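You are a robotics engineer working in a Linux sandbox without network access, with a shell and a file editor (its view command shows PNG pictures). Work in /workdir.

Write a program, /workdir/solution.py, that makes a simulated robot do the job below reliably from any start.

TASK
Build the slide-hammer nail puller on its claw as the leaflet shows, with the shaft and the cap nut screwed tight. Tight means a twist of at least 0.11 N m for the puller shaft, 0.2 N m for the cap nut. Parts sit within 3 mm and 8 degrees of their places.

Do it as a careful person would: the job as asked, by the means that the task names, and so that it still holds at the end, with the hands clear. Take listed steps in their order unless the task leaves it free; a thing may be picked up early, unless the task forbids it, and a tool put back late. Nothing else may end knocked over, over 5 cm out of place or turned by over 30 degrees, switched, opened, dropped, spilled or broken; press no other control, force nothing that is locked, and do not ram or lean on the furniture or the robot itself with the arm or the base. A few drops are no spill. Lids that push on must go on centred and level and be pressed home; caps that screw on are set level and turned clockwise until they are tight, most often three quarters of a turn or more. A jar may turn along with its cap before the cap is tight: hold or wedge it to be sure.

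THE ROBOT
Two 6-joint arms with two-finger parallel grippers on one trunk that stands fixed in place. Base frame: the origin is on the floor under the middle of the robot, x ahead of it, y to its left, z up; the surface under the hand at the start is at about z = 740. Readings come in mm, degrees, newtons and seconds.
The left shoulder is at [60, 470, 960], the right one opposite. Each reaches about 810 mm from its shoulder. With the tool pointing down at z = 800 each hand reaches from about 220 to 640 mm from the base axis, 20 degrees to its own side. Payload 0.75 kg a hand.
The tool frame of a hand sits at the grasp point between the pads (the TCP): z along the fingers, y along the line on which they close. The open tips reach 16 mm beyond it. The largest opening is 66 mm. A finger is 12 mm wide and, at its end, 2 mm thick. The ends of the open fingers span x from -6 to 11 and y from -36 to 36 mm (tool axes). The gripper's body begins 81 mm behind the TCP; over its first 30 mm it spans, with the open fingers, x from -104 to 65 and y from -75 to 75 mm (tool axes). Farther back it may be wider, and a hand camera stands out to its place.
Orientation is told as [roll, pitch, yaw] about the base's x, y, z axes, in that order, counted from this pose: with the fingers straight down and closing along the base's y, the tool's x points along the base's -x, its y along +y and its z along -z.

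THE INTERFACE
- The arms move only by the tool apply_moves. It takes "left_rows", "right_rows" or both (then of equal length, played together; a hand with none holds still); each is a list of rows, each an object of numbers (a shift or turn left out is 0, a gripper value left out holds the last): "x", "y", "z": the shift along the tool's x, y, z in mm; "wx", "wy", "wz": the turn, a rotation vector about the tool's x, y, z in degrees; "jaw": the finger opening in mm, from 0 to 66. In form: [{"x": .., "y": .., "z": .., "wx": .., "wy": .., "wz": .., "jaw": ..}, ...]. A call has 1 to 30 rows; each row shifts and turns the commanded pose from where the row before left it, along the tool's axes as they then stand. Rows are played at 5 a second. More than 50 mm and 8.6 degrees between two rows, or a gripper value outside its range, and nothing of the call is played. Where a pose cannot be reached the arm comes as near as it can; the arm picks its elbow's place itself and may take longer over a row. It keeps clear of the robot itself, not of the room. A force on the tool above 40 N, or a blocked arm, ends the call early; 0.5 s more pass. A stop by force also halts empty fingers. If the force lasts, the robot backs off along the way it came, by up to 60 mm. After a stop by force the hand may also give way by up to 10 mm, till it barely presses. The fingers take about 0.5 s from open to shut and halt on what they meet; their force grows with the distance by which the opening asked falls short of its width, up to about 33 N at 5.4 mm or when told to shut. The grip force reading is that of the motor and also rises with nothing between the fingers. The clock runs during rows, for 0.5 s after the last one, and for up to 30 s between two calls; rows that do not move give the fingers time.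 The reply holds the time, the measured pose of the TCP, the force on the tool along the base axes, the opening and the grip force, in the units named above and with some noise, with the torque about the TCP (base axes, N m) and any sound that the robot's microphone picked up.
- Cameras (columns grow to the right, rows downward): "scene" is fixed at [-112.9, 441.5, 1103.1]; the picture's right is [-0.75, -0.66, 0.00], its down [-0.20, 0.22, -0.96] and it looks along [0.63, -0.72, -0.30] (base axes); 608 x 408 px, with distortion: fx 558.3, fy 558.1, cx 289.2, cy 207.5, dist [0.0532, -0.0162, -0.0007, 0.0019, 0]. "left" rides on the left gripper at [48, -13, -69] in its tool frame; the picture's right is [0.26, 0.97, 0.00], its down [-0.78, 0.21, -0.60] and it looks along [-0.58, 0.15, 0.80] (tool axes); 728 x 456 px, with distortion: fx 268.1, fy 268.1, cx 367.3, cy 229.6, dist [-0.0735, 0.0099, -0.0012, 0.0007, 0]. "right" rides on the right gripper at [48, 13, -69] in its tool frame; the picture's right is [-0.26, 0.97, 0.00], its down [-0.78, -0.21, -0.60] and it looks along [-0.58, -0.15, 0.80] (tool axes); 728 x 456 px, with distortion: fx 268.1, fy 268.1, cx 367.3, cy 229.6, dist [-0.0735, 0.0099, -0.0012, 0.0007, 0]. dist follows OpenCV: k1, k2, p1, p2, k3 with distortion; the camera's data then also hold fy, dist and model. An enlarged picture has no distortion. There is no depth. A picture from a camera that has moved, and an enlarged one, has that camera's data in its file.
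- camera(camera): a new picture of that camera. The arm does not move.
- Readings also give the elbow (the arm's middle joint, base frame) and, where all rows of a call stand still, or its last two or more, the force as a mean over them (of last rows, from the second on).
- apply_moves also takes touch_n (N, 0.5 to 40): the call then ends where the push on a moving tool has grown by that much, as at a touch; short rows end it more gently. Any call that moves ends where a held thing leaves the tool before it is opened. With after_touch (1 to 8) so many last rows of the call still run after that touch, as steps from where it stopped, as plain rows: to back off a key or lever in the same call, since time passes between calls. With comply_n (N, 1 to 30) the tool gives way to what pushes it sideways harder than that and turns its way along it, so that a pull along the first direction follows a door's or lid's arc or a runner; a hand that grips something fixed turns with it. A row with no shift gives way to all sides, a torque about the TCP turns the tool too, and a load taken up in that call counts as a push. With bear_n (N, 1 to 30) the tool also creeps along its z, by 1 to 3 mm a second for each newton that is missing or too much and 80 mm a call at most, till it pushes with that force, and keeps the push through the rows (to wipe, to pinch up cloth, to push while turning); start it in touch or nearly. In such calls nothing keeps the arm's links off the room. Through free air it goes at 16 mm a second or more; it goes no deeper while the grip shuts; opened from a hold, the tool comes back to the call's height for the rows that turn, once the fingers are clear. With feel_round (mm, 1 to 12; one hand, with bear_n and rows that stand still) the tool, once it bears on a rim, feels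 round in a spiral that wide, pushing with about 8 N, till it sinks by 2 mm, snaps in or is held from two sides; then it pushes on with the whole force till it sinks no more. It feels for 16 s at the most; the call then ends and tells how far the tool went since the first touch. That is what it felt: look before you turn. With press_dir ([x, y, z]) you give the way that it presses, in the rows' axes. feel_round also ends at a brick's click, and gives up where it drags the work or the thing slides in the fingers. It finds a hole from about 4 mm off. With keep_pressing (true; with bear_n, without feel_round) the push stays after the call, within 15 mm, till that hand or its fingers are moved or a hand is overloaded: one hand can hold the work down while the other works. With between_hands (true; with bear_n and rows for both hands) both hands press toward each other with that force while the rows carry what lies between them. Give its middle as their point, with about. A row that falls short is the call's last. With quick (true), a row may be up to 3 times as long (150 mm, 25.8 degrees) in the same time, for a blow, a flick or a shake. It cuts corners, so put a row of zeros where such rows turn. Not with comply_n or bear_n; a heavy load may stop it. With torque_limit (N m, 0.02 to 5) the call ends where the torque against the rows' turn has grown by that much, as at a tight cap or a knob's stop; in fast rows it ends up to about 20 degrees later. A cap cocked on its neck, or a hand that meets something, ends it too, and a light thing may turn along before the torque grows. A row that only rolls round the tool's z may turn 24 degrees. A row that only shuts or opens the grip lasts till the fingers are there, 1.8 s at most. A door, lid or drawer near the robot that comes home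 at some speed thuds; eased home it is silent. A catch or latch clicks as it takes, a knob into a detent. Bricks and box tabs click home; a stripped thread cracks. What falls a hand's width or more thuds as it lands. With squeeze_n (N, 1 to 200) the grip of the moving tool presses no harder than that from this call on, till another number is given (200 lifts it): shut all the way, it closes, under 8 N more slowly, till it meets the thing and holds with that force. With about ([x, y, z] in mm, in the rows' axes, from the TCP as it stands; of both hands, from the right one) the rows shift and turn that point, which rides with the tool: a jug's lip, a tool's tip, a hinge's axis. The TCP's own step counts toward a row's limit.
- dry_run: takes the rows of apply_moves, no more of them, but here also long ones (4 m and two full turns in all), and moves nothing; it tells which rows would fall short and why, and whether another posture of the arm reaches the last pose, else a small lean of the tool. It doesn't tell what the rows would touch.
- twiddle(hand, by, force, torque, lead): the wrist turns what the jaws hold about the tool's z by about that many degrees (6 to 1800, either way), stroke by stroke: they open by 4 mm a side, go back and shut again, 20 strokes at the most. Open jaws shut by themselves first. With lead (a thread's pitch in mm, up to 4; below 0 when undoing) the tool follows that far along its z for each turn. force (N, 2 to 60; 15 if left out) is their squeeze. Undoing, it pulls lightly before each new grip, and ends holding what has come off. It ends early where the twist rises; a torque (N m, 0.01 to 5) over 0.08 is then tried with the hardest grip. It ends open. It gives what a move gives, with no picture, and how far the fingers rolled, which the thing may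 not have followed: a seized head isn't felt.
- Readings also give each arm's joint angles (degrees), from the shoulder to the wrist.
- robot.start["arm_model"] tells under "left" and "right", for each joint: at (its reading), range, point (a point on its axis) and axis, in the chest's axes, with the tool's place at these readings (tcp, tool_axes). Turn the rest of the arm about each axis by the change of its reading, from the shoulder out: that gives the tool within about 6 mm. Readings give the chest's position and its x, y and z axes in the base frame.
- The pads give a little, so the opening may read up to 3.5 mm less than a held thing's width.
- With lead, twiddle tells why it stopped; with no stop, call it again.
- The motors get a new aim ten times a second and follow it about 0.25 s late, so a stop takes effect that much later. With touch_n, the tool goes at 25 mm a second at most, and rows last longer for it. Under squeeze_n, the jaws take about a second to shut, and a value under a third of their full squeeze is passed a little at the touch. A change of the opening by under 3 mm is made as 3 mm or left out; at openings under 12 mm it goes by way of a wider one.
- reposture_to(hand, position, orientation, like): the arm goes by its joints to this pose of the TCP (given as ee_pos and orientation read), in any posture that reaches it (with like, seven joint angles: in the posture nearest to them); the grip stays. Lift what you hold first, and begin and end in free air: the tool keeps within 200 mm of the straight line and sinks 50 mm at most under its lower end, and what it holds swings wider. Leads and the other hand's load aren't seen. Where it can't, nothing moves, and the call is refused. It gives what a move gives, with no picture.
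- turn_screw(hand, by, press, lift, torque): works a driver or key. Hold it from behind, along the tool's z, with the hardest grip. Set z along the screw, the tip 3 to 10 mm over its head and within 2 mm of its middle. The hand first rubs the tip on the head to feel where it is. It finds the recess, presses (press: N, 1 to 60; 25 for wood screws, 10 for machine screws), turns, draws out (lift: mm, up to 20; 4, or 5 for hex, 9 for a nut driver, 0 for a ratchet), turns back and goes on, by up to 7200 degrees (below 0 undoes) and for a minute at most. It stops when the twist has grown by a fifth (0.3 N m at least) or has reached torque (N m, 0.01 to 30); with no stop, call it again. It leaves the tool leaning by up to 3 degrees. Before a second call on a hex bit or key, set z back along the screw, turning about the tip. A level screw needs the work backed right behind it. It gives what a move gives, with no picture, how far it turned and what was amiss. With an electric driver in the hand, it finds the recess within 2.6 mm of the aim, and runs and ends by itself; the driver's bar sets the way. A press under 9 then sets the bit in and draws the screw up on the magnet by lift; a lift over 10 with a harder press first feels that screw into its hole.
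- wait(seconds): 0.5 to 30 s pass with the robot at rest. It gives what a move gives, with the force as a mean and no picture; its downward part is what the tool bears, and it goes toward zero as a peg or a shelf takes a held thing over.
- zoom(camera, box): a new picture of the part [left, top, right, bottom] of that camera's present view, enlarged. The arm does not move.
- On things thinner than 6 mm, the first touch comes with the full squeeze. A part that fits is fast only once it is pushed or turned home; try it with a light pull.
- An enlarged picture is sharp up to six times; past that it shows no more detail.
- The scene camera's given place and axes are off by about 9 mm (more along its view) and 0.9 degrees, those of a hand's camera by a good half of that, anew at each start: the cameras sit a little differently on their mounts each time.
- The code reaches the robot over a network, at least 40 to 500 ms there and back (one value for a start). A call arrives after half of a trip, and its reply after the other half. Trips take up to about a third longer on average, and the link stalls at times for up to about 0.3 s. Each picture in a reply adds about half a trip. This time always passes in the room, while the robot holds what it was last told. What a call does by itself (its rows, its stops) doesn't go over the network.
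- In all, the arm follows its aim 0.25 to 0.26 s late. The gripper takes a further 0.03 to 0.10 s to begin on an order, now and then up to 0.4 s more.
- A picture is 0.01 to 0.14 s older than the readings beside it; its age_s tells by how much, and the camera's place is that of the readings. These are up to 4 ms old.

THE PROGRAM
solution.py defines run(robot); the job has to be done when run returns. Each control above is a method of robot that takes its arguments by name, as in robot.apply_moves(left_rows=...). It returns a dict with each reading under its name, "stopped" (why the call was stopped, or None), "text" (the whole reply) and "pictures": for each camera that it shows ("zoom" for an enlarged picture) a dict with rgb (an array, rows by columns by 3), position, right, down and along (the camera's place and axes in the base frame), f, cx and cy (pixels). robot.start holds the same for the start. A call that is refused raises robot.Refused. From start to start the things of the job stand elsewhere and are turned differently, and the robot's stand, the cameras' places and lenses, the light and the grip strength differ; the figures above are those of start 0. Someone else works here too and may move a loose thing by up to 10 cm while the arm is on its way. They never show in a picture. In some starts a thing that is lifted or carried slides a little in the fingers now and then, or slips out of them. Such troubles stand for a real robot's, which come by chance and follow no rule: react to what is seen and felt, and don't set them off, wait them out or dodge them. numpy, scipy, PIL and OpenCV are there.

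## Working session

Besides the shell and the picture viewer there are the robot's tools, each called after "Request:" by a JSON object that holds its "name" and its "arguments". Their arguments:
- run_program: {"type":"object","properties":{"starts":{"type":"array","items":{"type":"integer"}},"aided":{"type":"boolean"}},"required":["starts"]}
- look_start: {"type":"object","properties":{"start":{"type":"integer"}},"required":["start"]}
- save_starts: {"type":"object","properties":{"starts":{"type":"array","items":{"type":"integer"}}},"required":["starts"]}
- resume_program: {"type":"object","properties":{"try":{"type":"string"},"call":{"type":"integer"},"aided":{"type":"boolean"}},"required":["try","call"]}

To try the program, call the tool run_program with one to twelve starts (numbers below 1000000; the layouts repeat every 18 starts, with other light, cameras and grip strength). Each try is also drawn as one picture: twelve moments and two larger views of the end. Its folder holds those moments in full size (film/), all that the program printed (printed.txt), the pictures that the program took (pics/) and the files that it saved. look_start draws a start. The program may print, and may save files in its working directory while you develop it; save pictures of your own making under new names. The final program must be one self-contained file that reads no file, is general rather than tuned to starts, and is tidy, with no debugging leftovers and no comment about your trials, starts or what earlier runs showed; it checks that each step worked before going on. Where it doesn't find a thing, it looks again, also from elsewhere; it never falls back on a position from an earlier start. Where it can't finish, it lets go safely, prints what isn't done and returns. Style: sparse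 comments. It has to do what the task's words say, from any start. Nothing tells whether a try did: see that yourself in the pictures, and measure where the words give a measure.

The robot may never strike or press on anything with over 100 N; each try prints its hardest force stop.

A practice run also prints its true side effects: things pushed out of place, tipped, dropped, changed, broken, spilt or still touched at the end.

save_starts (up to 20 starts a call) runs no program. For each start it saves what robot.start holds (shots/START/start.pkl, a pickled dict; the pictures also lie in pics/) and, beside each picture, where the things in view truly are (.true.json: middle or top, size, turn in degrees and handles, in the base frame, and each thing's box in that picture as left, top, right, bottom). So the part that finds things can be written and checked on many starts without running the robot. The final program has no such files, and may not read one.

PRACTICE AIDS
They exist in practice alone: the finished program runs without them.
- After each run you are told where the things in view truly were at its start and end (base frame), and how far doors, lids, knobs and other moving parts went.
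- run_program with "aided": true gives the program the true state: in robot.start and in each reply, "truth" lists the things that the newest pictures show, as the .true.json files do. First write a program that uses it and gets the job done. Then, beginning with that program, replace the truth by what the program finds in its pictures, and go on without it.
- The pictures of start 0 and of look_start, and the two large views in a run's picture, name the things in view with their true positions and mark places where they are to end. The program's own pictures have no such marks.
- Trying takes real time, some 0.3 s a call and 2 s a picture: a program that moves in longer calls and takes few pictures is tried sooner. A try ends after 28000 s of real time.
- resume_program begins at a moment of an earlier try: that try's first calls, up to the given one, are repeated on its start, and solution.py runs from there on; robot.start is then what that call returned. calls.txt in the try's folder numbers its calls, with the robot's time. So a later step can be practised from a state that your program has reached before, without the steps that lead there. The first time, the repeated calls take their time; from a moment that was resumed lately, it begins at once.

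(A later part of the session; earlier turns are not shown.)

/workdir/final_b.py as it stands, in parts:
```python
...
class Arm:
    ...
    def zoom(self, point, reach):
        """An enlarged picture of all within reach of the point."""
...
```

```bash
cd /workdir
grep -v ' way ' runs/034_start116/log.txt | grep -A200 'reach cap' | tail -42 | grep 'mark\|stroke' | cut -c1-150 | tail -32
python - <<'E'
import cv2,numpy as np,glob
f=sorted(glob.glob('runs/041_start217/pics/*zoom.png'))[-7:]
print(f)
ims=[cv2.resize(cv2.imread(x),(364,228)) for x in f[:4]]
top=np.hstack(ims)
fl=sorted(glob.glob('runs/041_start217/film/*'))[-2:]
b=np.hstack([cv2.resize(cv2.imread(x),(728,488)) for x in fl])
cv2.imwrite('/tmp/c.png',np.vstack([top,b]))
E
```

```text
2236   mark 88.1 0.12 26.5 [-0.6 -0.6  0.1] [51.0, -106.0]
2238   mark 74.6 0.12 26.5 [-1.2 -0.5 -0.1] [48.0, -119.0]
2239   mark 61.1 0.12 26.5 [-1.  -0.6 -0.1] [44.0, -133.0]
2240   mark 47.6 0.21 26.5 [-0.4 -0.4 -0.2] [37.0, -146.0]
2241   mark 34.1 0.21 26.5 [-0.4  0.3  0.2] [32.0, -159.0]
2242   mark 20.6 0.32 26.5 [-0.6  0.2  0.4] [32.0, -173.0]
2243   mark 7.1 0.35 26.9 [-0.9 -0.1  0.4] [32.0, 177.0]
2244   mark -6.4 0.19 27.4 [-1.8 -0.2  0.2] [32.0, 176.0]
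2245   mark -19.9 0.33 26.5 [-3.9  1.2  0.1] [32.0, 176.0]
2247   mark -33.4 0.27 26.7 [-3.8  3.2  0.3] [32.0, 176.0]
2247 stroke [12, 11, 12, 20, 21, 31, 35, 18, 33, 27] [-0.3 -0.5  0.4] [-4.1  2.7  0.7] cap nut right F [-4.2 -5.2 -0.6] T [-0.05, -0.01, 0.27] o 26.7 
2254   mark 88.1 0.37 27.2 [-1.5 -1.7 -0.2] [32.0, 175.0]
2256   mark 74.6 0.14 26.9 [-2.3 -3.1 -0.4] [32.0, 175.0]
2257   mark 61.1 0.38 27.0 [-1.8 -3.  -0.3] [32.0, 175.0]
2258   mark 47.6 0.11 27.0 [-1.6 -1.9  0.1] [32.0, 175.0]
2259   mark 34.1 0.25 26.9 [-1.8 -0.7  0.3] [32.0, 175.0]
2260   mark 20.6 0.16 27.2 [-1.2 -0.   0.6] [32.0, 174.0]
2261   mark 7.1 0.35 26.5 [-2.6  0.3  0.6] [32.0, 174.0]
2262   mark -6.4 0.28 27.4 [-1.2  0.3  0.6] [32.0, 174.0]
2263   mark -19.9 0.22 26.5 [-3.3  1.4  0.6] [32.0, 174.0]
2265   mark -33.4 0.33 27.2 [-1.8  0.5  0.4] [32.0, 174.0]
2265 stroke [36, 14, 37, 11, 24, 15, 35, 27, 21, 33] [ 0.5 -0.7  0.9] [-1.3 -0.2  1.3] cap nut right F [-2.9 -5.3  0.6] T [0.0, -0.01, 0.36] o 27.2  [
2273   mark 88.1 0.31 27.2 [-1.5 -0.2  0.2] [32.0, 173.0]
2274   mark 74.6 0.13 27.0 [-1.4 -2.4  0.3] [32.0, 173.0]
2275   mark 61.1 0.39 26.9 [-1.7 -3.1  0.2] [32.0, 173.0]
2276   mark 47.6 0.13 27.0 [-1.8 -1.6  0.4] [32.0, 173.0]
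2277   mark 34.1 0.31 26.9 [-2.2 -0.8  0.9] [32.0, 173.0]
2278   mark 20.6 0.2 27.2 [-2.7 -0.6  1.4] [32.0, 173.0]
2279   mark 7.1 0.27 26.5 [-4.6 -0.5  1.2] [32.0, 173.0]
2280   mark -6.4 0.25 27.2 [-4.9  0.   1. ] [32.0, 173.0]
2283   mark -33.4 0.31 26.9 [-4.6  2.4  1.1] [32.0, 172.0]
2283 stroke [31, 12, 39, 13, 30, 20, 26, 25, 6, 31] [ 1.  -0.2  0.5] [-3.5  2.2  1.7] cap nut right F [-4.7 -3.5 -0.1] T [-0.09, 0.03, 0.33] o 26.9  [
['runs/041_start217/pics/686_zoom.png', 'runs/041_start217/pics/700_zoom.png', 'runs/041_start217/pics/701_zoom.png', 'runs/041_start217/pics/942_zoom.png', 'runs/041_start217/pics/944_zoom.png', 'runs/041_start217/pics/946_zoom.png', 'runs/041_start217/pics/948_zoom.png']
```

View /tmp/c.png

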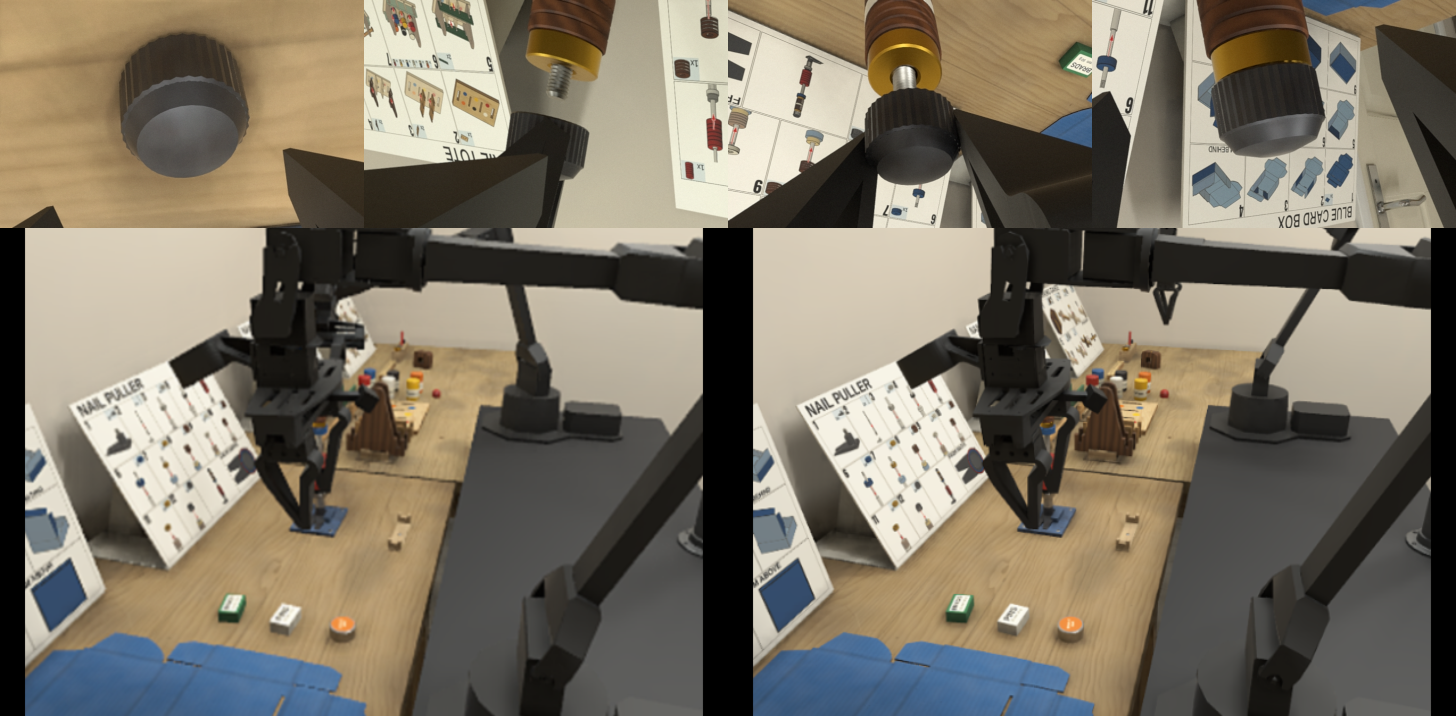

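```bash
cd /workdir && cmp solution.py final_b.py && echo same && wc -l solution.py && python tools/lint.py | tail -5
```

```text
same
1754 solution.py
Way unused methods []
Job unused methods []
attrs never read set()
long []
['REACH = np.array([550, 550, 400, 160, 250, 100])  # about how far each joint swings the hand, per radian', "FLIP = 12 * DEG  # the wrist's bend on either side of a flip", "(-60, -25, 38, 36)])  # along the tool's z: the least and greatest x, and the thickness", 'self.errors = np.zeros(18)  # joint zeros; shift and turn of the shoulder; of the camera', 'self.bias += np.clip(self.sag - self.bias, -0.12 * DEG, 0.12 * DEG)  # a jerk locks a joint that is near its limit', "self.spot = self.hold = None  # while held: its origin in the tool's axes, and those axes in its own", 'shaft.thread, cap.thread = 5., 7.  # how far they go down as they are screwed on', 'singly = [fit(part.profile, [view], origin, axis, span) for view in views]  # the views may disagree by some mm', 'if len(X) > 40:  # a printed board that leans is drawn in by the plane of its features', '# How to turn a part: where and how wide the fingers hold it, the tilts and least wrist bends to choose from,', '# the stroke that is enough, the degrees between readings, and the twist or the spread of the fingers that means tight.', 'STRAIN = 0.16  # a twist that, lasting through part of three strokes, tells that the fingers slip on a tight part', 'self.slot = lengthways * np.sign((self.stud.origin - guess) @ lengthways)  # toward its closed end', 'if part is self.shaft:  # the push may have slid it up in the fingers', 'if hold is BY_HEXAGON and np.ptp(run) < 55:  # a short stroke that failed next meets the flats elsewhere', "nested = FINGERTIP + 9 * tool(0, tilt)[0]  # the hexagon's middle when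 it lies against both fingertips"]
```

Request:
{"name": "run_program", "arguments": {"starts": [218,219,220,221,222,223,225,226,227,228]}}

```text
start 218: the program ran to its end; ended at 1523 s after 880 calls; force stops 0; side effects: none; picture: runs/042_start218/film.png
truly, at the start (base frame, mm): anvil ring middle [595.0, -302.0, 744.0], turned 131.0 degrees; rubber buffer middle [534.0, -66.0, 745.0], turned 124.0 degrees; sliding weight middle [430.0, -274.0, 769.0], turned -27.0 degrees; stop collar middle [346.0, -9.0, 746.0], turned 52.0 degrees; brass ferrule middle [491.0, 76.0, 744.0], turned -45.0 degrees; leather grip middle [287.0, 61.0, 749.0], turned -130.0 degrees; white spacer middle [463.0, -40.0, 744.0], turned 89.0 degrees; leather grip middle [447.0, -344.0, 749.0], turned 138.0 degrees; brass ferrule middle [348.0, -178.0, 744.0], turned 115.0 degrees; puller shaft middle [286.0, -161.0, 760.0], turned 180.0 degrees; cap nut middle [425.0, 14.0, 750.0], turned -114.0 degrees; wax middle [315.0, 175.0, 749.0], turned -78.0 degrees; pins middle [405.0, 175.0, 749.0], turned -95.0 degrees; tote end middle [410.0, -477.0, 827.0], turned -90.0 degrees; brads middle [495.0, 170.0, 749.0], turned -81.0 degrees; tote end middle [410.0, -519.0, 827.0], turned -90.0 degrees
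truly, at the end (base frame, mm): anvil ring middle [450.0, -150.0, 796.0], turned 97.0 degrees; rubber buffer middle [450.0, -150.0, 806.0], turned 14.0 degrees; sliding weight middle [450.0, -149.0, 840.0], turned 143.0 degrees; stop collar middle [450.0, -150.0, 921.0], turned -92.0 degrees; brass ferrule middle [450.0, -150.0, 931.0], turned -69.0 degrees; leather grip middle [450.0, -150.0, 945.0], turned -178.0 degrees; white spacer middle [450.0, -150.0, 959.0], turned 146.0 degrees; leather grip middle [450.0, -150.0, 972.0], turned -5.0 degrees; brass ferrule middle [450.0, -150.0, 986.0], turned 59.0 degrees; puller shaft middle [450.0, -150.0, 886.0], turned 24.0 degrees; cap nut middle [450.0, -150.0, 1001.0], turned 177.0 degrees; tote end middle [410.0, -477.0, 827.0], turned -90.0 degrees; tote end middle [410.0, -519.0, 827.0], turned -90.0 degrees; blue card box left front ear middle [324.0, 491.0, 741.0], turned to -0.0 degrees (shut 90.0, open 0.0); cross divider middle [410.0, -561.0, 770.0], turned -90.0 degrees; blue card box inner wall middle [272.0, 380.0, 741.0], turned to 0.0 degrees (shut 90.0, open 0.0)
truly, parts that move: blue card box left front ear turns from 90 (shut) to 0 (open) degrees: -0 at the start, -0 to -0 on the way, -0 at the end; blue card box inner wall turns from 90 (shut) to 0 (open) degrees: 0 at the start, 0 to 0 on the way, 0 at the end; blue card box wall top turns from 90 (shut) to 0 (open) degrees: -0 at the start, -0 to -0 on the way, -0 at the end; blue card box front wall turns from 90 (shut) to 0 (open) degrees: -0 at the start, -0 to -0 on the way, -0 at the end; blue card box right front ear turns from 90 (shut) to 0 (open) degrees: -0 at the start, -0 to -0 on the way, -0 at the end; blue card box right back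 ear turns from 90 (shut) to 0 (open) degrees: 0 at the start, 0 to 0 on the way, 0 at the end; blue card box back wall turns from 90 (shut) to 0 (open) degrees: -0 at the start, -0 to -0 on the way, -0 at the end; blue card box right side turns from 90 (shut) to 0 (open) degrees: 0 at the start, 0 to 0 on the way, 0 at the end
The puller shaft is tight: the twist rose to 0.34 N m.
Trying again: the stop collar slipped out of the fingers.
The cap nut is tight: the twist rose to 0.52 N m.
The nail puller is built.

start 219: the program ran to its end; ended at 1541 s after 895 calls; force stops 0; side effects: none; picture: runs/042_start219/film.png
truly, at the start (base frame, mm): anvil ring middle [348.0, -203.0, 744.0], turned -141.0 degrees; rubber buffer middle [415.0, -226.0, 745.0], turned -145.0 degrees; sliding weight middle [552.0, -125.0, 769.0], turned 16.0 degrees; stop collar middle [295.0, 152.0, 746.0], turned -28.0 degrees; brass ferrule middle [493.0, -229.0, 744.0], turned 82.0 degrees; leather grip middle [466.0, 18.0, 749.0], turned -124.0 degrees; white spacer middle [322.0, -263.0, 744.0], turned 14.0 degrees; leather grip middle [437.0, -290.0, 749.0], turned 112.0 degrees; brass ferrule middle [491.0, -281.0, 744.0], turned 82.0 degrees; puller shaft middle [286.0, -111.0, 760.0], turned 180.0 degrees; cap nut middle [284.0, 42.0, 750.0], turned 44.0 degrees; tote end middle [410.0, -427.0, 827.0], turned -90.0 degrees; tote end middle [410.0, -469.0, 827.0], turned -90.0 degrees; puller claw middle [450.0, -81.0, 765.0], turned -90.0 degrees; cross divider middle [410.0, -511.0, 770.0], turned -90.0 degrees; cross divider middle [410.0, -553.0, 770.0], turned -90.0 degrees
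truly, at the end (base frame, mm): anvil ring middle [450.0, -101.0, 796.0], turned 163.0 degrees; rubber buffer middle [450.0, -101.0, 806.0], turned -132.0 degrees; sliding weight middle [450.0, -101.0, 840.0], turned -35.0 degrees; stop collar middle [450.0, -101.0, 921.0], turned -74.0 degrees; brass ferrule middle [450.0, -100.0, 986.0], turned -42.0 degrees; leather grip middle [450.0, -100.0, 945.0], turned -108.0 degrees; leather grip middle [450.0, -100.0, 972.0], turned -91.0 degrees; brass ferrule middle [450.0, -100.0, 931.0], turned -32.0 degrees; puller shaft middle [450.0, -100.0, 886.0], turned 33.0 degrees; cap nut middle [450.0, -101.0, 1001.0], turned -38.0 degrees; tote end middle [410.0, -469.0, 827.0], turned -90.0 degrees; tote end middle [410.0, -427.0, 827.0], turned -90.0 degrees; cross divider middle [410.0, -511.0, 770.0], turned -90.0 degrees; cross divider middle [410.0, -553.0, 770.0], turned -90.0 degrees; blue card box inner wall middle [272.0, 430.0, 741.0], turned to 0.0 degrees (shut 90.0, open 0.0); blue card box wall top middle [299.0, 430.0, 741.0], turned to -0.0 degrees (shut 90.0, open 0.0)
truly, parts that move: blue card box inner wall turns from 90 (shut) to 0 (open) degrees: 0 at the start, 0 to 0 on the way, 0 at the end; blue card box wall top turns from 90 (shut) to 0 (open) degrees: -0 at the start, -0 to -0 on the way, -0 at the end; blue card box right front ear turns from 90 (shut) to 0 (open) degrees: -0 at the start, -0 to -0 on the way, -0 at the end; blue card box front wall turns from 90 (shut) to 0 (open) degrees: -0 at the start, -0 to -0 on the way, -0 at the end; blue card box right back ear turns from 90 (shut) to 0 (open) degrees: 0 at the start, 0 to 0 on the way, 0 at the end; blue card box right side turns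 from 90 (shut) to 0 (open) degrees: 0 at the start, 0 to 0 on the way, 0 at the end; blue card box right lid wing turns from 90 (shut) to 0 (open) degrees: 0 at the start, 0 to 0 on the way, 0 at the end; blue card box back wall turns from 90 (shut) to 0 (open) degrees: -0 at the start, -0 to -0 on the way, -0 at the end
The puller shaft is tight: the twist rose to 0.30 N m.
The cap nut is tight: the twist rose to 0.35 N m.
The nail puller is built.

start 220: the program ran to its end; ended at 1466 s after 944 calls; force stops 0; side effects: none; picture: runs/042_start220/film.png
truly, at the start (base frame, mm): anvil ring middle [489.0, 46.0, 744.0], turned 76.0 degrees; rubber buffer middle [563.0, -147.0, 745.0], turned 163.0 degrees; sliding weight middle [559.0, -205.0, 769.0], turned 71.0 degrees; stop collar middle [548.0, 100.0, 746.0], turned 29.0 degrees; brass ferrule middle [379.0, -116.0, 744.0], turned 30.0 degrees; leather grip middle [458.0, 139.0, 749.0], turned -86.0 degrees; white spacer middle [335.0, -58.0, 744.0], turned -102.0 degrees; leather grip middle [455.0, -195.0, 749.0], turned 35.0 degrees; brass ferrule middle [397.0, 30.0, 744.0], turned 172.0 degrees; puller shaft middle [286.0, -111.0, 760.0], turned 180.0 degrees; cap nut middle [423.0, -280.0, 750.0], turned -166.0 degrees; puller claw middle [450.0, -81.0, 765.0], turned -90.0 degrees; wax middle [315.0, 225.0, 749.0], turned -78.0 degrees; tote end middle [410.0, -427.0, 827.0], turned -90.0 degrees; pins middle [405.0, 225.0, 749.0], turned -95.0 degrees; tote end middle [410.0, -469.0, 827.0], turned -90.0 degrees
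truly, at the end (base frame, mm): anvil ring middle [451.0, -101.0, 796.0], turned 70.0 degrees; rubber buffer middle [450.0, -101.0, 806.0], turned 104.0 degrees; sliding weight middle [451.0, -101.0, 840.0], turned -48.0 degrees; stop collar middle [451.0, -101.0, 921.0], turned 77.0 degrees; brass ferrule middle [450.0, -100.0, 986.0], turned 68.0 degrees; leather grip middle [450.0, -101.0, 972.0], turned 171.0 degrees; white spacer middle [450.0, -101.0, 959.0], turned 139.0 degrees; leather grip middle [450.0, -101.0, 945.0], turned -54.0 degrees; brass ferrule middle [451.0, -100.0, 931.0], turned 173.0 degrees; puller shaft middle [450.0, -100.0, 886.0], turned 27.0 degrees; cap nut middle [450.0, -101.0, 1001.0], turned 32.0 degrees; tote end middle [410.0, -469.0, 827.0], turned -90.0 degrees; tote end middle [410.0, -427.0, 827.0], turned -90.0 degrees; cross divider middle [410.0, -511.0, 770.0], turned -90.0 degrees; cross divider middle [410.0, -553.0, 770.0], turned -90.0 degrees; blue card box front wall middle [326.0, 430.0, 741.0], turned to -0.0 degrees (shut 90.0, open 0.0)
truly, parts that move: blue card box inner wall turns from 90 (shut) to 0 (open) degrees: 0 at the start, 0 to 0 on the way, 0 at the end; blue card box wall top turns from 90 (shut) to 0 (open) degrees: -0 at the start, -0 to -0 on the way, -0 at the end; blue card box front wall turns from 90 (shut) to 0 (open) degrees: -0 at the start, -0 to -0 on the way, -0 at the end; blue card box left front ear turns from 90 (shut) to 0 (open) degrees: -0 at the start, -0 to -0 on the way, -0 at the end; blue card box right front ear turns from 90 (shut) to 0 (open) degrees: -0 at the start, -0 to -0 on the way, -0 at the end; blue card box right back ear turns from 90 (shut) to 0 (open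) degrees: 0 at the start, 0 to 0 on the way, 0 at the end; blue card box right side turns from 90 (shut) to 0 (open) degrees: 0 at the start, 0 to 0 on the way, 0 at the end; blue card box back wall turns from 90 (shut) to 0 (open) degrees: -0 at the start, -0 to -0 on the way, -0 at the end
The puller shaft is tight: the twist rose to 0.29 N m.
Trying again: the sliding weight is no longer where it was.
The cap nut is tight: the twist rose to 0.45 N m.
The nail puller is built.

start 221: the program ran to its end; ended at 1679 s after 923 calls; force stops 0; side effects: none; picture: runs/042_start221/film.png
truly, at the start (base frame, mm): anvil ring middle [522.0, -183.0, 744.0], turned -119.0 degrees; rubber buffer middle [436.0, 119.0, 745.0], turned 52.0 degrees; sliding weight middle [460.0, -252.0, 769.0], turned 2.0 degrees; stop collar middle [369.0, -14.0, 746.0], turned -152.0 degrees; brass ferrule middle [588.0, -116.0, 744.0], turned 6.0 degrees; leather grip middle [407.0, 42.0, 749.0], turned 16.0 degrees; white spacer middle [535.0, -277.0, 744.0], turned -40.0 degrees; leather grip middle [513.0, 29.0, 749.0], turned 60.0 degrees; brass ferrule middle [533.0, -108.0, 744.0], turned 108.0 degrees; puller shaft middle [286.0, -110.0, 760.0], turned -180.0 degrees; cap nut middle [346.0, 96.0, 750.0], turned -157.0 degrees; puller claw middle [450.0, -81.0, 765.0], turned -90.0 degrees; wax middle [315.0, 225.0, 749.0], turned -78.0 degrees; pins middle [405.0, 225.0, 749.0], turned -95.0 degrees; brads middle [495.0, 220.0, 749.0], turned -81.0 degrees; tote end middle [410.0, -427.0, 827.0], turned -90.0 degrees
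truly, at the end (base frame, mm): anvil ring middle [450.0, -100.0, 796.0], turned -120.0 degrees; rubber buffer middle [450.0, -101.0, 806.0], turned -1.0 degrees; sliding weight middle [449.0, -100.0, 840.0], turned 1.0 degrees; stop collar middle [450.0, -100.0, 921.0], turned -96.0 degrees; brass ferrule middle [450.0, -100.0, 986.0], turned -1.0 degrees; leather grip middle [450.0, -100.0, 972.0], turned 1.0 degrees; white spacer middle [450.0, -100.0, 959.0], turned 98.0 degrees; leather grip middle [450.0, -100.0, 945.0], turned 109.0 degrees; brass ferrule middle [451.0, -100.0, 931.0], turned -156.0 degrees; puller shaft middle [450.0, -100.0, 886.0], turned 26.0 degrees; cap nut middle [450.0, -100.0, 1001.0], turned 147.0 degrees; tote end middle [410.0, -469.0, 827.0], turned -90.0 degrees; tote end middle [410.0, -427.0, 827.0], turned -90.0 degrees; blue card box inner wall middle [272.0, 430.0, 741.0], turned to 0.0 degrees (shut 90.0, open 0.0); cross divider middle [410.0, -511.0, 770.0], turned -90.0 degrees; blue card box wall top middle [298.0, 430.0, 741.0], turned to -0.0 degrees (shut 90.0, open 0.0)
truly, parts that move: blue card box inner wall turns from 90 (shut) to 0 (open) degrees: 0 at the start, 0 to 0 on the way, 0 at the end; blue card box wall top turns from 90 (shut) to 0 (open) degrees: -0 at the start, -0 to -0 on the way, -0 at the end; blue card box front wall turns from 90 (shut) to 0 (open) degrees: -0 at the start, -0 to -0 on the way, -0 at the end; blue card box left front ear turns from 90 (shut) to 0 (open) degrees: -0 at the start, -0 to -0 on the way, -0 at the end; blue card box right front ear turns from 90 (shut) to 0 (open) degrees: -0 at the start, -0 to -0 on the way, -0 at the end; blue card box right back ear turns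 from 90 (shut) to 0 (open) degrees: 0 at the start, 0 to 0 on the way, 0 at the end; blue card box right side turns from 90 (shut) to 0 (open) degrees: 0 at the start, 0 to 0 on the way, 0 at the end; blue card box right lid wing turns from 90 (shut) to 0 (open) degrees: 0 at the start, 0 to 0 on the way, 0 at the end
The puller shaft is tight: the twist rose to 0.47 N m.
The cap nut is tight: the twist rose to 0.50 N m.
The nail puller is built.

start 222: the program ran to its end; ended at 1394 s after 914 calls; force stops 0; side effects: none; picture: runs/042_start222/film.png
truly, at the start (base frame, mm): anvil ring middle [340.0, -77.0, 744.0], turned 148.0 degrees; rubber buffer middle [449.0, 67.0, 745.0], turned 78.0 degrees; sliding weight middle [585.0, -219.0, 769.0], turned -50.0 degrees; stop collar middle [521.0, 35.0, 746.0], turned -62.0 degrees; brass ferrule middle [567.0, -113.0, 744.0], turned -124.0 degrees; leather grip middle [397.0, 13.0, 749.0], turned 21.0 degrees; white spacer middle [518.0, 110.0, 744.0], turned 170.0 degrees; leather grip middle [385.0, -219.0, 749.0], turned 173.0 degrees; brass ferrule middle [491.0, -287.0, 744.0], turned 125.0 degrees; puller shaft middle [286.0, -111.0, 760.0], turned 180.0 degrees; cap nut middle [344.0, 59.0, 750.0], turned -139.0 degrees; tote end middle [410.0, -427.0, 827.0], turned -90.0 degrees; tote end middle [410.0, -469.0, 827.0], turned -90.0 degrees; wax middle [315.0, 225.0, 749.0], turned -78.0 degrees; pins middle [405.0, 225.0, 749.0], turned -95.0 degrees; brads middle [495.0, 220.0, 749.0], turned -81.0 degrees
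truly, at the end (base frame, mm): anvil ring middle [450.0, -99.0, 796.0], turned -141.0 degrees; rubber buffer middle [449.0, -99.0, 806.0], turned 127.0 degrees; sliding weight middle [450.0, -99.0, 840.0], turned -27.0 degrees; stop collar middle [450.0, -99.0, 921.0], turned -36.0 degrees; brass ferrule middle [450.0, -99.0, 986.0], turned -161.0 degrees; leather grip middle [450.0, -99.0, 972.0], turned 74.0 degrees; white spacer middle [450.0, -99.0, 959.0], turned 85.0 degrees; leather grip middle [450.0, -99.0, 945.0], turned 18.0 degrees; brass ferrule middle [450.0, -99.0, 931.0], turned -61.0 degrees; puller shaft middle [450.0, -99.0, 886.0], turned 37.0 degrees; cap nut middle [450.0, -99.0, 1001.0], turned 168.0 degrees; tote end middle [410.0, -469.0, 827.0], turned -90.0 degrees; tote end middle [410.0, -427.0, 827.0], turned -90.0 degrees; cross divider middle [410.0, -511.0, 770.0], turned -90.0 degrees; cross divider middle [410.0, -553.0, 770.0], turned -90.0 degrees; blue card box middle [419.0, 430.0, 741.0], turned -90.0 degrees
truly, parts that move: blue card box inner wall turns from 90 (shut) to 0 (open) degrees: 0 at the start, 0 to 0 on the way, 0 at the end; blue card box wall top turns from 90 (shut) to 0 (open) degrees: -0 at the start, -0 to -0 on the way, -0 at the end; blue card box front wall turns from 90 (shut) to 0 (open) degrees: -0 at the start, -0 to -0 on the way, -0 at the end; blue card box right front ear turns from 90 (shut) to 0 (open) degrees: -0 at the start, -0 to -0 on the way, -0 at the end; blue card box right back ear turns from 90 (shut) to 0 (open) degrees: 0 at the start, 0 to 0 on the way, 0 at the end; blue card box right side turns from 90 (shut) to 0 (open) degrees: 0 at the start, 0 to 0 on the way, 0 at the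 end; blue card box right lid wing turns from 90 (shut) to 0 (open) degrees: 0 at the start, 0 to 0 on the way, 0 at the end; blue card box back wall turns from 90 (shut) to 0 (open) degrees: -0 at the start, -0 to -0 on the way, -0 at the end
The puller shaft is tight: the twist rose to 0.55 N m.
The cap nut is tight: the twist rose to 0.38 N m.
The nail puller is built.

start 223: the program ran to its end; ended at 1312 s after 898 calls; force stops 0; side effects: none; picture: runs/042_start223/film.png
truly, at the start (base frame, mm): anvil ring middle [591.0, -147.0, 744.0], turned -132.0 degrees; rubber buffer middle [399.0, 92.0, 745.0], turned -106.0 degrees; sliding weight middle [538.0, -254.0, 769.0], turned 14.0 degrees; stop collar middle [528.0, 67.0, 746.0], turned 148.0 degrees; brass ferrule middle [461.0, 16.0, 744.0], turned -32.0 degrees; leather grip middle [578.0, -70.0, 749.0], turned -46.0 degrees; white spacer middle [349.0, -183.0, 744.0], turned -6.0 degrees; leather grip middle [582.0, 13.0, 749.0], turned 0.0 degrees; brass ferrule middle [388.0, 5.0, 744.0], turned -179.0 degrees; puller shaft middle [286.0, -111.0, 760.0], turned 180.0 degrees; cap nut middle [470.0, -230.0, 750.0], turned -62.0 degrees; tote end middle [410.0, -427.0, 827.0], turned -90.0 degrees; tote end middle [410.0, -469.0, 827.0], turned -90.0 degrees; puller claw middle [450.0, -81.0, 765.0], turned -90.0 degrees; cross divider middle [410.0, -511.0, 770.0], turned -90.0 degrees; wax middle [315.0, 225.0, 749.0], turned -78.0 degrees
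truly, at the end (base frame, mm): anvil ring middle [450.0, -99.0, 796.0], turned -138.0 degrees; rubber buffer middle [450.0, -99.0, 806.0], turned -123.0 degrees; sliding weight middle [449.0, -99.0, 840.0], turned 52.0 degrees; stop collar middle [449.0, -99.0, 921.0], turned 122.0 degrees; brass ferrule middle [449.0, -99.0, 986.0], turned 21.0 degrees; leather grip middle [449.0, -99.0, 972.0], turned -13.0 degrees; white spacer middle [450.0, -99.0, 959.0], turned -127.0 degrees; leather grip middle [449.0, -99.0, 945.0], turned 6.0 degrees; brass ferrule middle [450.0, -99.0, 931.0], turned -163.0 degrees; puller shaft middle [450.0, -99.0, 886.0], turned 23.0 degrees; cap nut middle [450.0, -99.0, 1001.0], turned 115.0 degrees; tote end middle [410.0, -469.0, 827.0], turned -90.0 degrees; tote end middle [410.0, -427.0, 827.0], turned -90.0 degrees; cross divider middle [410.0, -511.0, 770.0], turned -90.0 degrees; cross divider middle [410.0, -553.0, 770.0], turned -90.0 degrees; blue card box middle [419.0, 430.0, 741.0], turned -90.0 degrees
truly, parts that move: blue card box inner wall turns from 90 (shut) to 0 (open) degrees: 0 at the start, 0 to 0 on the way, 0 at the end; blue card box wall top turns from 90 (shut) to 0 (open) degrees: -0 at the start, -0 to -0 on the way, -0 at the end; blue card box front wall turns from 90 (shut) to 0 (open) degrees: -0 at the start, -0 to -0 on the way, -0 at the end; blue card box right front ear turns from 90 (shut) to 0 (open) degrees: -0 at the start, -0 to -0 on the way, -0 at the end; blue card box right back ear turns from 90 (shut) to 0 (open) degrees: 0 at the start, 0 to 0 on the way, 0 at the end; blue card box right side turns from 90 (shut) to 0 (open) degrees: 0 at the start, 0 to 0 on the way, 0 at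 the end; blue card box right lid wing turns from 90 (shut) to 0 (open) degrees: 0 at the start, 0 to 0 on the way, 0 at the end; blue card box back wall turns from 90 (shut) to 0 (open) degrees: -0 at the start, -0 to -0 on the way, -0 at the end
The puller shaft is tight: the twist rose to 0.33 N m.
The cap nut is tight: the twist rose to 0.25 N m.
The nail puller is built.

start 225: the program ran to its end; ended at 1544 s after 898 calls; force stops 0; side effects: none; picture: runs/042_start225/film.png
truly, at the start (base frame, mm): anvil ring middle [272.0, -298.0, 744.0], turned 4.0 degrees; sliding weight middle [462.0, -326.0, 769.0], turned -56.0 degrees; stop collar middle [535.0, -5.0, 746.0], turned -31.0 degrees; brass ferrule middle [351.0, -111.0, 744.0], turned -18.0 degrees; leather grip middle [587.0, -88.0, 749.0], turned 39.0 degrees; white spacer middle [458.0, -27.0, 744.0], turned -66.0 degrees; leather grip middle [593.0, -229.0, 749.0], turned -42.0 degrees; brass ferrule middle [504.0, -254.0, 744.0], turned -104.0 degrees; puller shaft middle [286.0, -161.0, 760.0], turned 180.0 degrees; cap nut middle [359.0, 16.0, 750.0], turned -179.0 degrees; tote end middle [410.0, -477.0, 827.0], turned -90.0 degrees; puller claw middle [450.0, -131.0, 765.0], turned -90.0 degrees; wax middle [315.0, 175.0, 749.0], turned -78.0 degrees; pins middle [405.0, 175.0, 749.0], turned -95.0 degrees; tote end middle [410.0, -519.0, 827.0], turned -90.0 degrees; brads middle [495.0, 170.0, 749.0], turned -81.0 degrees
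truly, at the end (base frame, mm): anvil ring middle [450.0, -150.0, 796.0], turned 175.0 degrees; rubber buffer middle [450.0, -150.0, 806.0], turned 168.0 degrees; sliding weight middle [450.0, -150.0, 840.0], turned 153.0 degrees; stop collar middle [450.0, -150.0, 921.0], turned -24.0 degrees; brass ferrule middle [450.0, -150.0, 931.0], turned 13.0 degrees; leather grip middle [450.0, -150.0, 945.0], turned 6.0 degrees; white spacer middle [450.0, -150.0, 959.0], turned -51.0 degrees; leather grip middle [450.0, -150.0, 972.0], turned -7.0 degrees; brass ferrule middle [450.0, -150.0, 986.0], turned 116.0 degrees; puller shaft middle [450.0, -150.0, 886.0], turned 24.0 degrees; cap nut middle [450.0, -150.0, 1001.0], turned 102.0 degrees; tote end middle [410.0, -477.0, 827.0], turned -90.0 degrees; tote end middle [410.0, -519.0, 827.0], turned -90.0 degrees; blue card box left front ear middle [324.0, 491.0, 741.0], turned to -0.0 degrees (shut 90.0, open 0.0); cross divider middle [410.0, -561.0, 770.0], turned -90.0 degrees; blue card box inner wall middle [272.0, 380.0, 741.0], turned to 0.0 degrees (shut 90.0, open 0.0)
truly, parts that move: blue card box left front ear turns from 90 (shut) to 0 (open) degrees: -0 at the start, -0 to -0 on the way, -0 at the end; blue card box inner wall turns from 90 (shut) to 0 (open) degrees: 0 at the start, 0 to 0 on the way, 0 at the end; blue card box wall top turns from 90 (shut) to 0 (open) degrees: -0 at the start, -0 to -0 on the way, -0 at the end; blue card box front wall turns from 90 (shut) to 0 (open) degrees: -0 at the start, -0 to -0 on the way, -0 at the end; blue card box right front ear turns from 90 (shut) to 0 (open) degrees: -0 at the start, -0 to -0 on the way, -0 at the end; blue card box right back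 ear turns from 90 (shut) to 0 (open) degrees: 0 at the start, 0 to 0 on the way, 0 at the end; blue card box back wall turns from 90 (shut) to 0 (open) degrees: -0 at the start, -0 to -0 on the way, -0 at the end; blue card box right side turns from 90 (shut) to 0 (open) degrees: 0 at the start, 0 to 0 on the way, 0 at the end
The puller shaft is tight: the twist rose to 0.56 N m.
The cap nut is tight: the twist rose to 0.38 N m.
The nail puller is built.

start 226: the program ran to its end; ended at 1440 s after 946 calls; force stops 0; side effects: none; picture: runs/042_start226/film.png
truly, at the start (base frame, mm): anvil ring middle [253.0, 85.0, 744.0], turned 91.0 degrees; rubber buffer middle [496.0, 56.0, 745.0], turned 42.0 degrees; sliding weight middle [354.0, -168.0, 769.0], turned 87.0 degrees; stop collar middle [574.0, 215.0, 746.0], turned 104.0 degrees; brass ferrule middle [451.0, -230.0, 744.0], turned -27.0 degrees; leather grip middle [370.0, 134.0, 749.0], turned 151.0 degrees; white spacer middle [536.0, -189.0, 744.0], turned 172.0 degrees; leather grip middle [548.0, -27.0, 749.0], turned -158.0 degrees; brass ferrule middle [546.0, -89.0, 744.0], turned -22.0 degrees; puller shaft middle [286.0, -111.0, 760.0], turned 180.0 degrees; cap nut middle [354.0, -32.0, 750.0], turned -155.0 degrees; tote end middle [410.0, -427.0, 827.0], turned -90.0 degrees; tote end middle [410.0, -469.0, 827.0], turned -90.0 degrees; wax middle [315.0, 225.0, 749.0], turned -78.0 degrees; pins middle [405.0, 225.0, 749.0], turned -95.0 degrees; puller claw middle [450.0, -81.0, 765.0], turned -90.0 degrees
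truly, at the end (base frame, mm): anvil ring middle [450.0, -101.0, 796.0], turned -97.0 degrees; rubber buffer middle [450.0, -101.0, 806.0], turned 143.0 degrees; sliding weight middle [450.0, -100.0, 840.0], turned -33.0 degrees; stop collar middle [450.0, -100.0, 921.0], turned 61.0 degrees; brass ferrule middle [450.0, -100.0, 931.0], turned 172.0 degrees; leather grip middle [450.0, -101.0, 972.0], turned 114.0 degrees; white spacer middle [450.0, -100.0, 959.0], turned 141.0 degrees; leather grip middle [450.0, -101.0, 945.0], turned -154.0 degrees; brass ferrule middle [450.0, -101.0, 986.0], turned 6.0 degrees; puller shaft middle [450.0, -100.0, 886.0], turned 23.0 degrees; cap nut middle [450.0, -100.0, 1001.0], turned -142.0 degrees; tote end middle [410.0, -469.0, 827.0], turned -90.0 degrees; tote end middle [410.0, -427.0, 827.0], turned -90.0 degrees; cross divider middle [410.0, -511.0, 770.0], turned -90.0 degrees; blue card box inner wall middle [272.0, 430.0, 741.0], turned to 0.0 degrees (shut 90.0, open 0.0); blue card box wall top middle [299.0, 430.0, 741.0], turned to -0.0 degrees (shut 90.0, open 0.0)
truly, parts that move: blue card box inner wall turns from 90 (shut) to 0 (open) degrees: 0 at the start, 0 to 0 on the way, 0 at the end; blue card box wall top turns from 90 (shut) to 0 (open) degrees: -0 at the start, -0 to -0 on the way, -0 at the end; blue card box right front ear turns from 90 (shut) to 0 (open) degrees: -0 at the start, -0 to -0 on the way, -0 at the end; blue card box front wall turns from 90 (shut) to 0 (open) degrees: -0 at the start, -0 to -0 on the way, -0 at the end; blue card box right back ear turns from 90 (shut) to 0 (open) degrees: 0 at the start, 0 to 0 on the way, 0 at the end; blue card box right side turns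 from 90 (shut) to 0 (open) degrees: 0 at the start, 0 to 0 on the way, 0 at the end; blue card box right lid wing turns from 90 (shut) to 0 (open) degrees: 0 at the start, 0 to 0 on the way, 0 at the end; blue card box back wall turns from 90 (shut) to 0 (open) degrees: -0 at the start, -0 to -0 on the way, -0 at the end
The puller shaft is tight: the twist rose to 0.40 N m.
The cap nut is tight: the twist rose to 0.46 N m.
The nail puller is built.

start 227: the program ran to its end; ended at 1265 s after 863 calls; force stops 0; side effects: none; picture: runs/042_start227/film.png
truly, at the start (base frame, mm): anvil ring middle [445.0, -271.0, 744.0], turned 60.0 degrees; rubber buffer middle [529.0, 3.0, 745.0], turned 9.0 degrees; sliding weight middle [421.0, -201.0, 769.0], turned -72.0 degrees; stop collar middle [497.0, 117.0, 746.0], turned 27.0 degrees; brass ferrule middle [560.0, -87.0, 744.0], turned -92.0 degrees; leather grip middle [537.0, 56.0, 749.0], turned -7.0 degrees; white spacer middle [451.0, 59.0, 744.0], turned 170.0 degrees; leather grip middle [552.0, -155.0, 749.0], turned -23.0 degrees; brass ferrule middle [238.0, -169.0, 744.0], turned 26.0 degrees; puller shaft middle [286.0, -111.0, 760.0], turned 180.0 degrees; cap nut middle [331.0, 23.0, 750.0], turned 173.0 degrees; tote end middle [410.0, -427.0, 827.0], turned -90.0 degrees; tote end middle [410.0, -469.0, 827.0], turned -90.0 degrees; wax middle [315.0, 225.0, 749.0], turned -78.0 degrees; pins middle [405.0, 225.0, 749.0], turned -95.0 degrees; puller claw middle [450.0, -81.0, 765.0], turned -90.0 degrees
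truly, at the end (base frame, mm): anvil ring middle [450.0, -100.0, 796.0], turned 26.0 degrees; rubber buffer middle [450.0, -99.0, 806.0], turned -7.0 degrees; sliding weight middle [449.0, -101.0, 840.0], turned 143.0 degrees; stop collar middle [450.0, -100.0, 921.0], turned -55.0 degrees; brass ferrule middle [450.0, -100.0, 931.0], turned -138.0 degrees; leather grip middle [450.0, -100.0, 945.0], turned -61.0 degrees; white spacer middle [450.0, -100.0, 959.0], turned 153.0 degrees; leather grip middle [450.0, -100.0, 972.0], turned -47.0 degrees; brass ferrule middle [450.0, -100.0, 986.0], turned -159.0 degrees; puller shaft middle [450.0, -100.0, 886.0], turned 25.0 degrees; cap nut middle [450.0, -100.0, 1001.0], turned 19.0 degrees; tote end middle [410.0, -469.0, 827.0], turned -90.0 degrees; tote end middle [410.0, -427.0, 827.0], turned -90.0 degrees; cross divider middle [410.0, -511.0, 770.0], turned -90.0 degrees; blue card box inner wall middle [272.0, 430.0, 741.0], turned to 0.0 degrees (shut 90.0, open 0.0); blue card box wall top middle [299.0, 430.0, 741.0], turned to -0.0 degrees (shut 90.0, open 0.0)
truly, parts that move: blue card box inner wall turns from 90 (shut) to 0 (open) degrees: 0 at the start, 0 to 0 on the way, 0 at the end; blue card box wall top turns from 90 (shut) to 0 (open) degrees: -0 at the start, -0 to -0 on the way, -0 at the end; blue card box front wall turns from 90 (shut) to 0 (open) degrees: -0 at the start, -0 to -0 on the way, -0 at the end; blue card box right front ear turns from 90 (shut) to 0 (open) degrees: -0 at the start, -0 to -0 on the way, -0 at the end; blue card box right back ear turns from 90 (shut) to 0 (open) degrees: 0 at the start, 0 to 0 on the way, 0 at the end; blue card box right side turns from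 90 (shut) to 0 (open) degrees: 0 at the start, 0 to 0 on the way, 0 at the end; blue card box right lid wing turns from 90 (shut) to 0 (open) degrees: 0 at the start, 0 to 0 on the way, 0 at the end; blue card box back wall turns from 90 (shut) to 0 (open) degrees: -0 at the start, -0 to -0 on the way, -0 at the end
The puller shaft is tight: the twist rose to 0.42 N m.
The cap nut is tight: the twist rose to 0.55 N m.
The nail puller is built.

start 228: the program ran to its end; ended at 1412 s after 835 calls; force stops 0; side effects: none; picture: runs/042_start228/film.png
truly, at the start (base frame, mm): anvil ring middle [338.0, -244.0, 744.0], turned -132.0 degrees; rubber buffer middle [411.0, -273.0, 745.0], turned -140.0 degrees; sliding weight middle [487.0, -209.0, 769.0], turned -140.0 degrees; stop collar middle [364.0, -133.0, 746.0], turned 147.0 degrees; brass ferrule middle [426.0, 123.0, 744.0], turned -85.0 degrees; leather grip middle [288.0, 144.0, 749.0], turned -138.0 degrees; white spacer middle [572.0, -95.0, 744.0], turned 69.0 degrees; leather grip middle [467.0, 48.0, 749.0], turned -116.0 degrees; brass ferrule middle [590.0, -208.0, 744.0], turned -2.0 degrees; puller shaft middle [286.0, -111.0, 760.0], turned 180.0 degrees; cap nut middle [507.0, -294.0, 750.0], turned 126.0 degrees; tote end middle [410.0, -427.0, 827.0], turned -90.0 degrees; puller claw middle [450.0, -81.0, 765.0], turned -90.0 degrees; tote end middle [410.0, -469.0, 827.0], turned -90.0 degrees; wax middle [315.0, 225.0, 749.0], turned -78.0 degrees; pins middle [405.0, 225.0, 749.0], turned -95.0 degrees
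truly, at the end (base frame, mm): anvil ring middle [450.0, -99.0, 796.0], turned -155.0 degrees; rubber buffer middle [450.0, -99.0, 806.0], turned -155.0 degrees; sliding weight middle [450.0, -100.0, 840.0], turned 111.0 degrees; stop collar middle [450.0, -100.0, 921.0], turned -151.0 degrees; brass ferrule middle [450.0, -100.0, 986.0], turned -113.0 degrees; leather grip middle [450.0, -99.0, 972.0], turned -164.0 degrees; white spacer middle [450.0, -99.0, 959.0], turned 36.0 degrees; leather grip middle [450.0, -100.0, 945.0], turned -96.0 degrees; brass ferrule middle [450.0, -99.0, 931.0], turned -3.0 degrees; puller shaft middle [450.0, -100.0, 886.0], turned 23.0 degrees; cap nut middle [450.0, -100.0, 1001.0], turned -35.0 degrees; tote end middle [410.0, -469.0, 827.0], turned -90.0 degrees; tote end middle [410.0, -427.0, 827.0], turned -90.0 degrees; cross divider middle [410.0, -511.0, 770.0], turned -90.0 degrees; cross divider middle [410.0, -553.0, 770.0], turned -90.0 degrees; blue card box middle [419.0, 430.0, 741.0], turned -90.0 degrees
truly, parts that move: blue card box inner wall turns from 90 (shut) to 0 (open) degrees: 0 at the start, 0 to 0 on the way, 0 at the end; blue card box wall top turns from 90 (shut) to 0 (open) degrees: -0 at the start, -0 to -0 on the way, -0 at the end; blue card box right front ear turns from 90 (shut) to 0 (open) degrees: -0 at the start, -0 to -0 on the way, -0 at the end; blue card box front wall turns from 90 (shut) to 0 (open) degrees: -0 at the start, -0 to -0 on the way, -0 at the end; blue card box right back ear turns from 90 (shut) to 0 (open) degrees: 0 at the start, 0 to 0 on the way, 0 at the end; blue card box right side turns from 90 (shut) to 0 (open) degrees: 0 at the start, 0 to 0 on the way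, 0 at the end; blue card box right lid wing turns from 90 (shut) to 0 (open) degrees: 0 at the start, 0 to 0 on the way, 0 at the end; blue card box back wall turns from 90 (shut) to 0 (open) degrees: -0 at the start, -0 to -0 on the way, -0 at the end
The puller shaft is tight: the twist rose to 0.35 N m.
The cap nut is tight: the twist rose to 0.42 N m.
The nail puller is built.
```

```bash
cd /workdir && ls runs | grep -E 'start(7|25|43|115|205|223)$' ; ls runs/042_start223; tail -60 runs/042_start223/calls.txt | cut -c1-260
```

```text
014_start7
025_start25
034_start115
035_start115
036_start115
037_start115
038_start115
039_start115
040_start205
042_start223
calls.txt
film
film.png
pics
printed.txt
solution.py
839 1232.3 s apply_moves
840 1233.2 s apply_moves
841 1234.2 s apply_moves
842 1235.3 s apply_moves
843 1236.2 s apply_moves
844 1237.2 s apply_moves
845 1238.4 s apply_moves
846 1242.6 s apply_moves
847 1243.8 s apply_moves
848 1244.8 s apply_moves
849 1245.8 s apply_moves
850 1246.8 s apply_moves
851 1247.8 s apply_moves
852 1248.8 s apply_moves
853 1249.7 s apply_moves
854 1250.7 s apply_moves
855 1251.7 s apply_moves
856 1252.7 s apply_moves
857 1253.7 s apply_moves
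858 1254.9 s apply_moves
859 1259.1 s apply_moves
860 1260.3 s apply_moves
861 1261.2 s apply_moves
862 1262.2 s apply_moves
863 1263.3 s apply_moves
864 1264.3 s apply_moves
865 1265.2 s apply_moves
866 1266.2 s apply_moves
867 1267.2 s apply_moves
868 1268.2 s apply_moves
869 1269.1 s apply_moves
870 1270.2 s apply_moves
871 1271.4 s apply_moves
872 1275.6 s apply_moves
873 1276.7 s apply_moves
874 1277.7 s apply_moves
875 1278.7 s apply_moves
876 1279.8 s apply_moves
877 1280.8 s apply_moves
878 1281.8 s apply_moves
879 1282.8 s apply_moves
880 1284.1 s apply_moves
881 1286.9 s apply_moves
882 1288.1 s apply_moves
883 1289.0 s apply_moves
884 1290.0 s apply_moves
885 1291.0 s apply_moves
886 1292.0 s apply_moves
887 1293.2 s apply_moves
888 1294.2 s apply_moves
889 1295.1 s apply_moves
890 1296.7 s apply_moves
891 1296.7 s zoom
892 1299.0 s apply_moves
893 1299.0 s zoom
894 1302.2 s apply_moves
895 1302.2 s zoom
896 1306.5 s apply_moves
897 1306.6 s zoom
898 1311.7 s apply_moves
```

```bash
cd /workdir && grep -n "How to turn a part" solution.py; sed -n '/How to turn a part/,/^class Job/p' solution.py | head -40; grep -n "def " solution.py | sed -n '/screw/Ip;/tight/Ip;/stroke/Ip;/turn/Ip'
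```

```text
1075:# How to turn a part: where and how wide the fingers hold it, the tilts and least wrist bends to choose from,
# How to turn a part: where and how wide the fingers hold it, the tilts and least wrist bends to choose from,
# the stroke that is enough, the degrees between readings, and the twist or the spread of the fingers that means tight.
Hold = namedtuple('Hold', 'along pad width tilts bents stroke step twist spread')
BY_ROD = Hold(100, PAD, 11.5, (55, 65, 75, 85), (14,), 140, 24, np.inf, np.inf)
BY_HEXAGON = Hold(15, PAD, 17.5, (50, 55, 60, 64, 68), (14, 7), 70, 5, 0.22, 0.8)
BY_CAP = Hold(7, PAD + 4 * UP, 27, (48, 54, 60, 90), (14,), 140, 14, 0.32, np.inf)
STRAIN = 0.16  # a twist that, lasting through part of three strokes, tells that the fingers slip on a tight part


def across(azimuth, shunned, weight=50):
    """A cost that is low across the azimuth, and high along the shunned one."""
    return lambda az: weight * (np.cos((az - azimuth) * DEG) ** 2 + 4 * (np.cos((az - shunned) * DEG) > 0.55))


def ends(part, origin, axis):
    """A pose, and for a ring on its side the same pose counted from its other end."""
    return [(origin, axis)] + [(origin + part.height * axis, -axis)] * bool(part.bore and abs(axis[2]) < 0.7)


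class Job:
46:def turn(vector):
1035:    def stroke(self, room, jaw, spare, bent=14, through=None):
1626:    def screw(self, part, hold, degrees):
1674:    def add_screwed(self, part):
```

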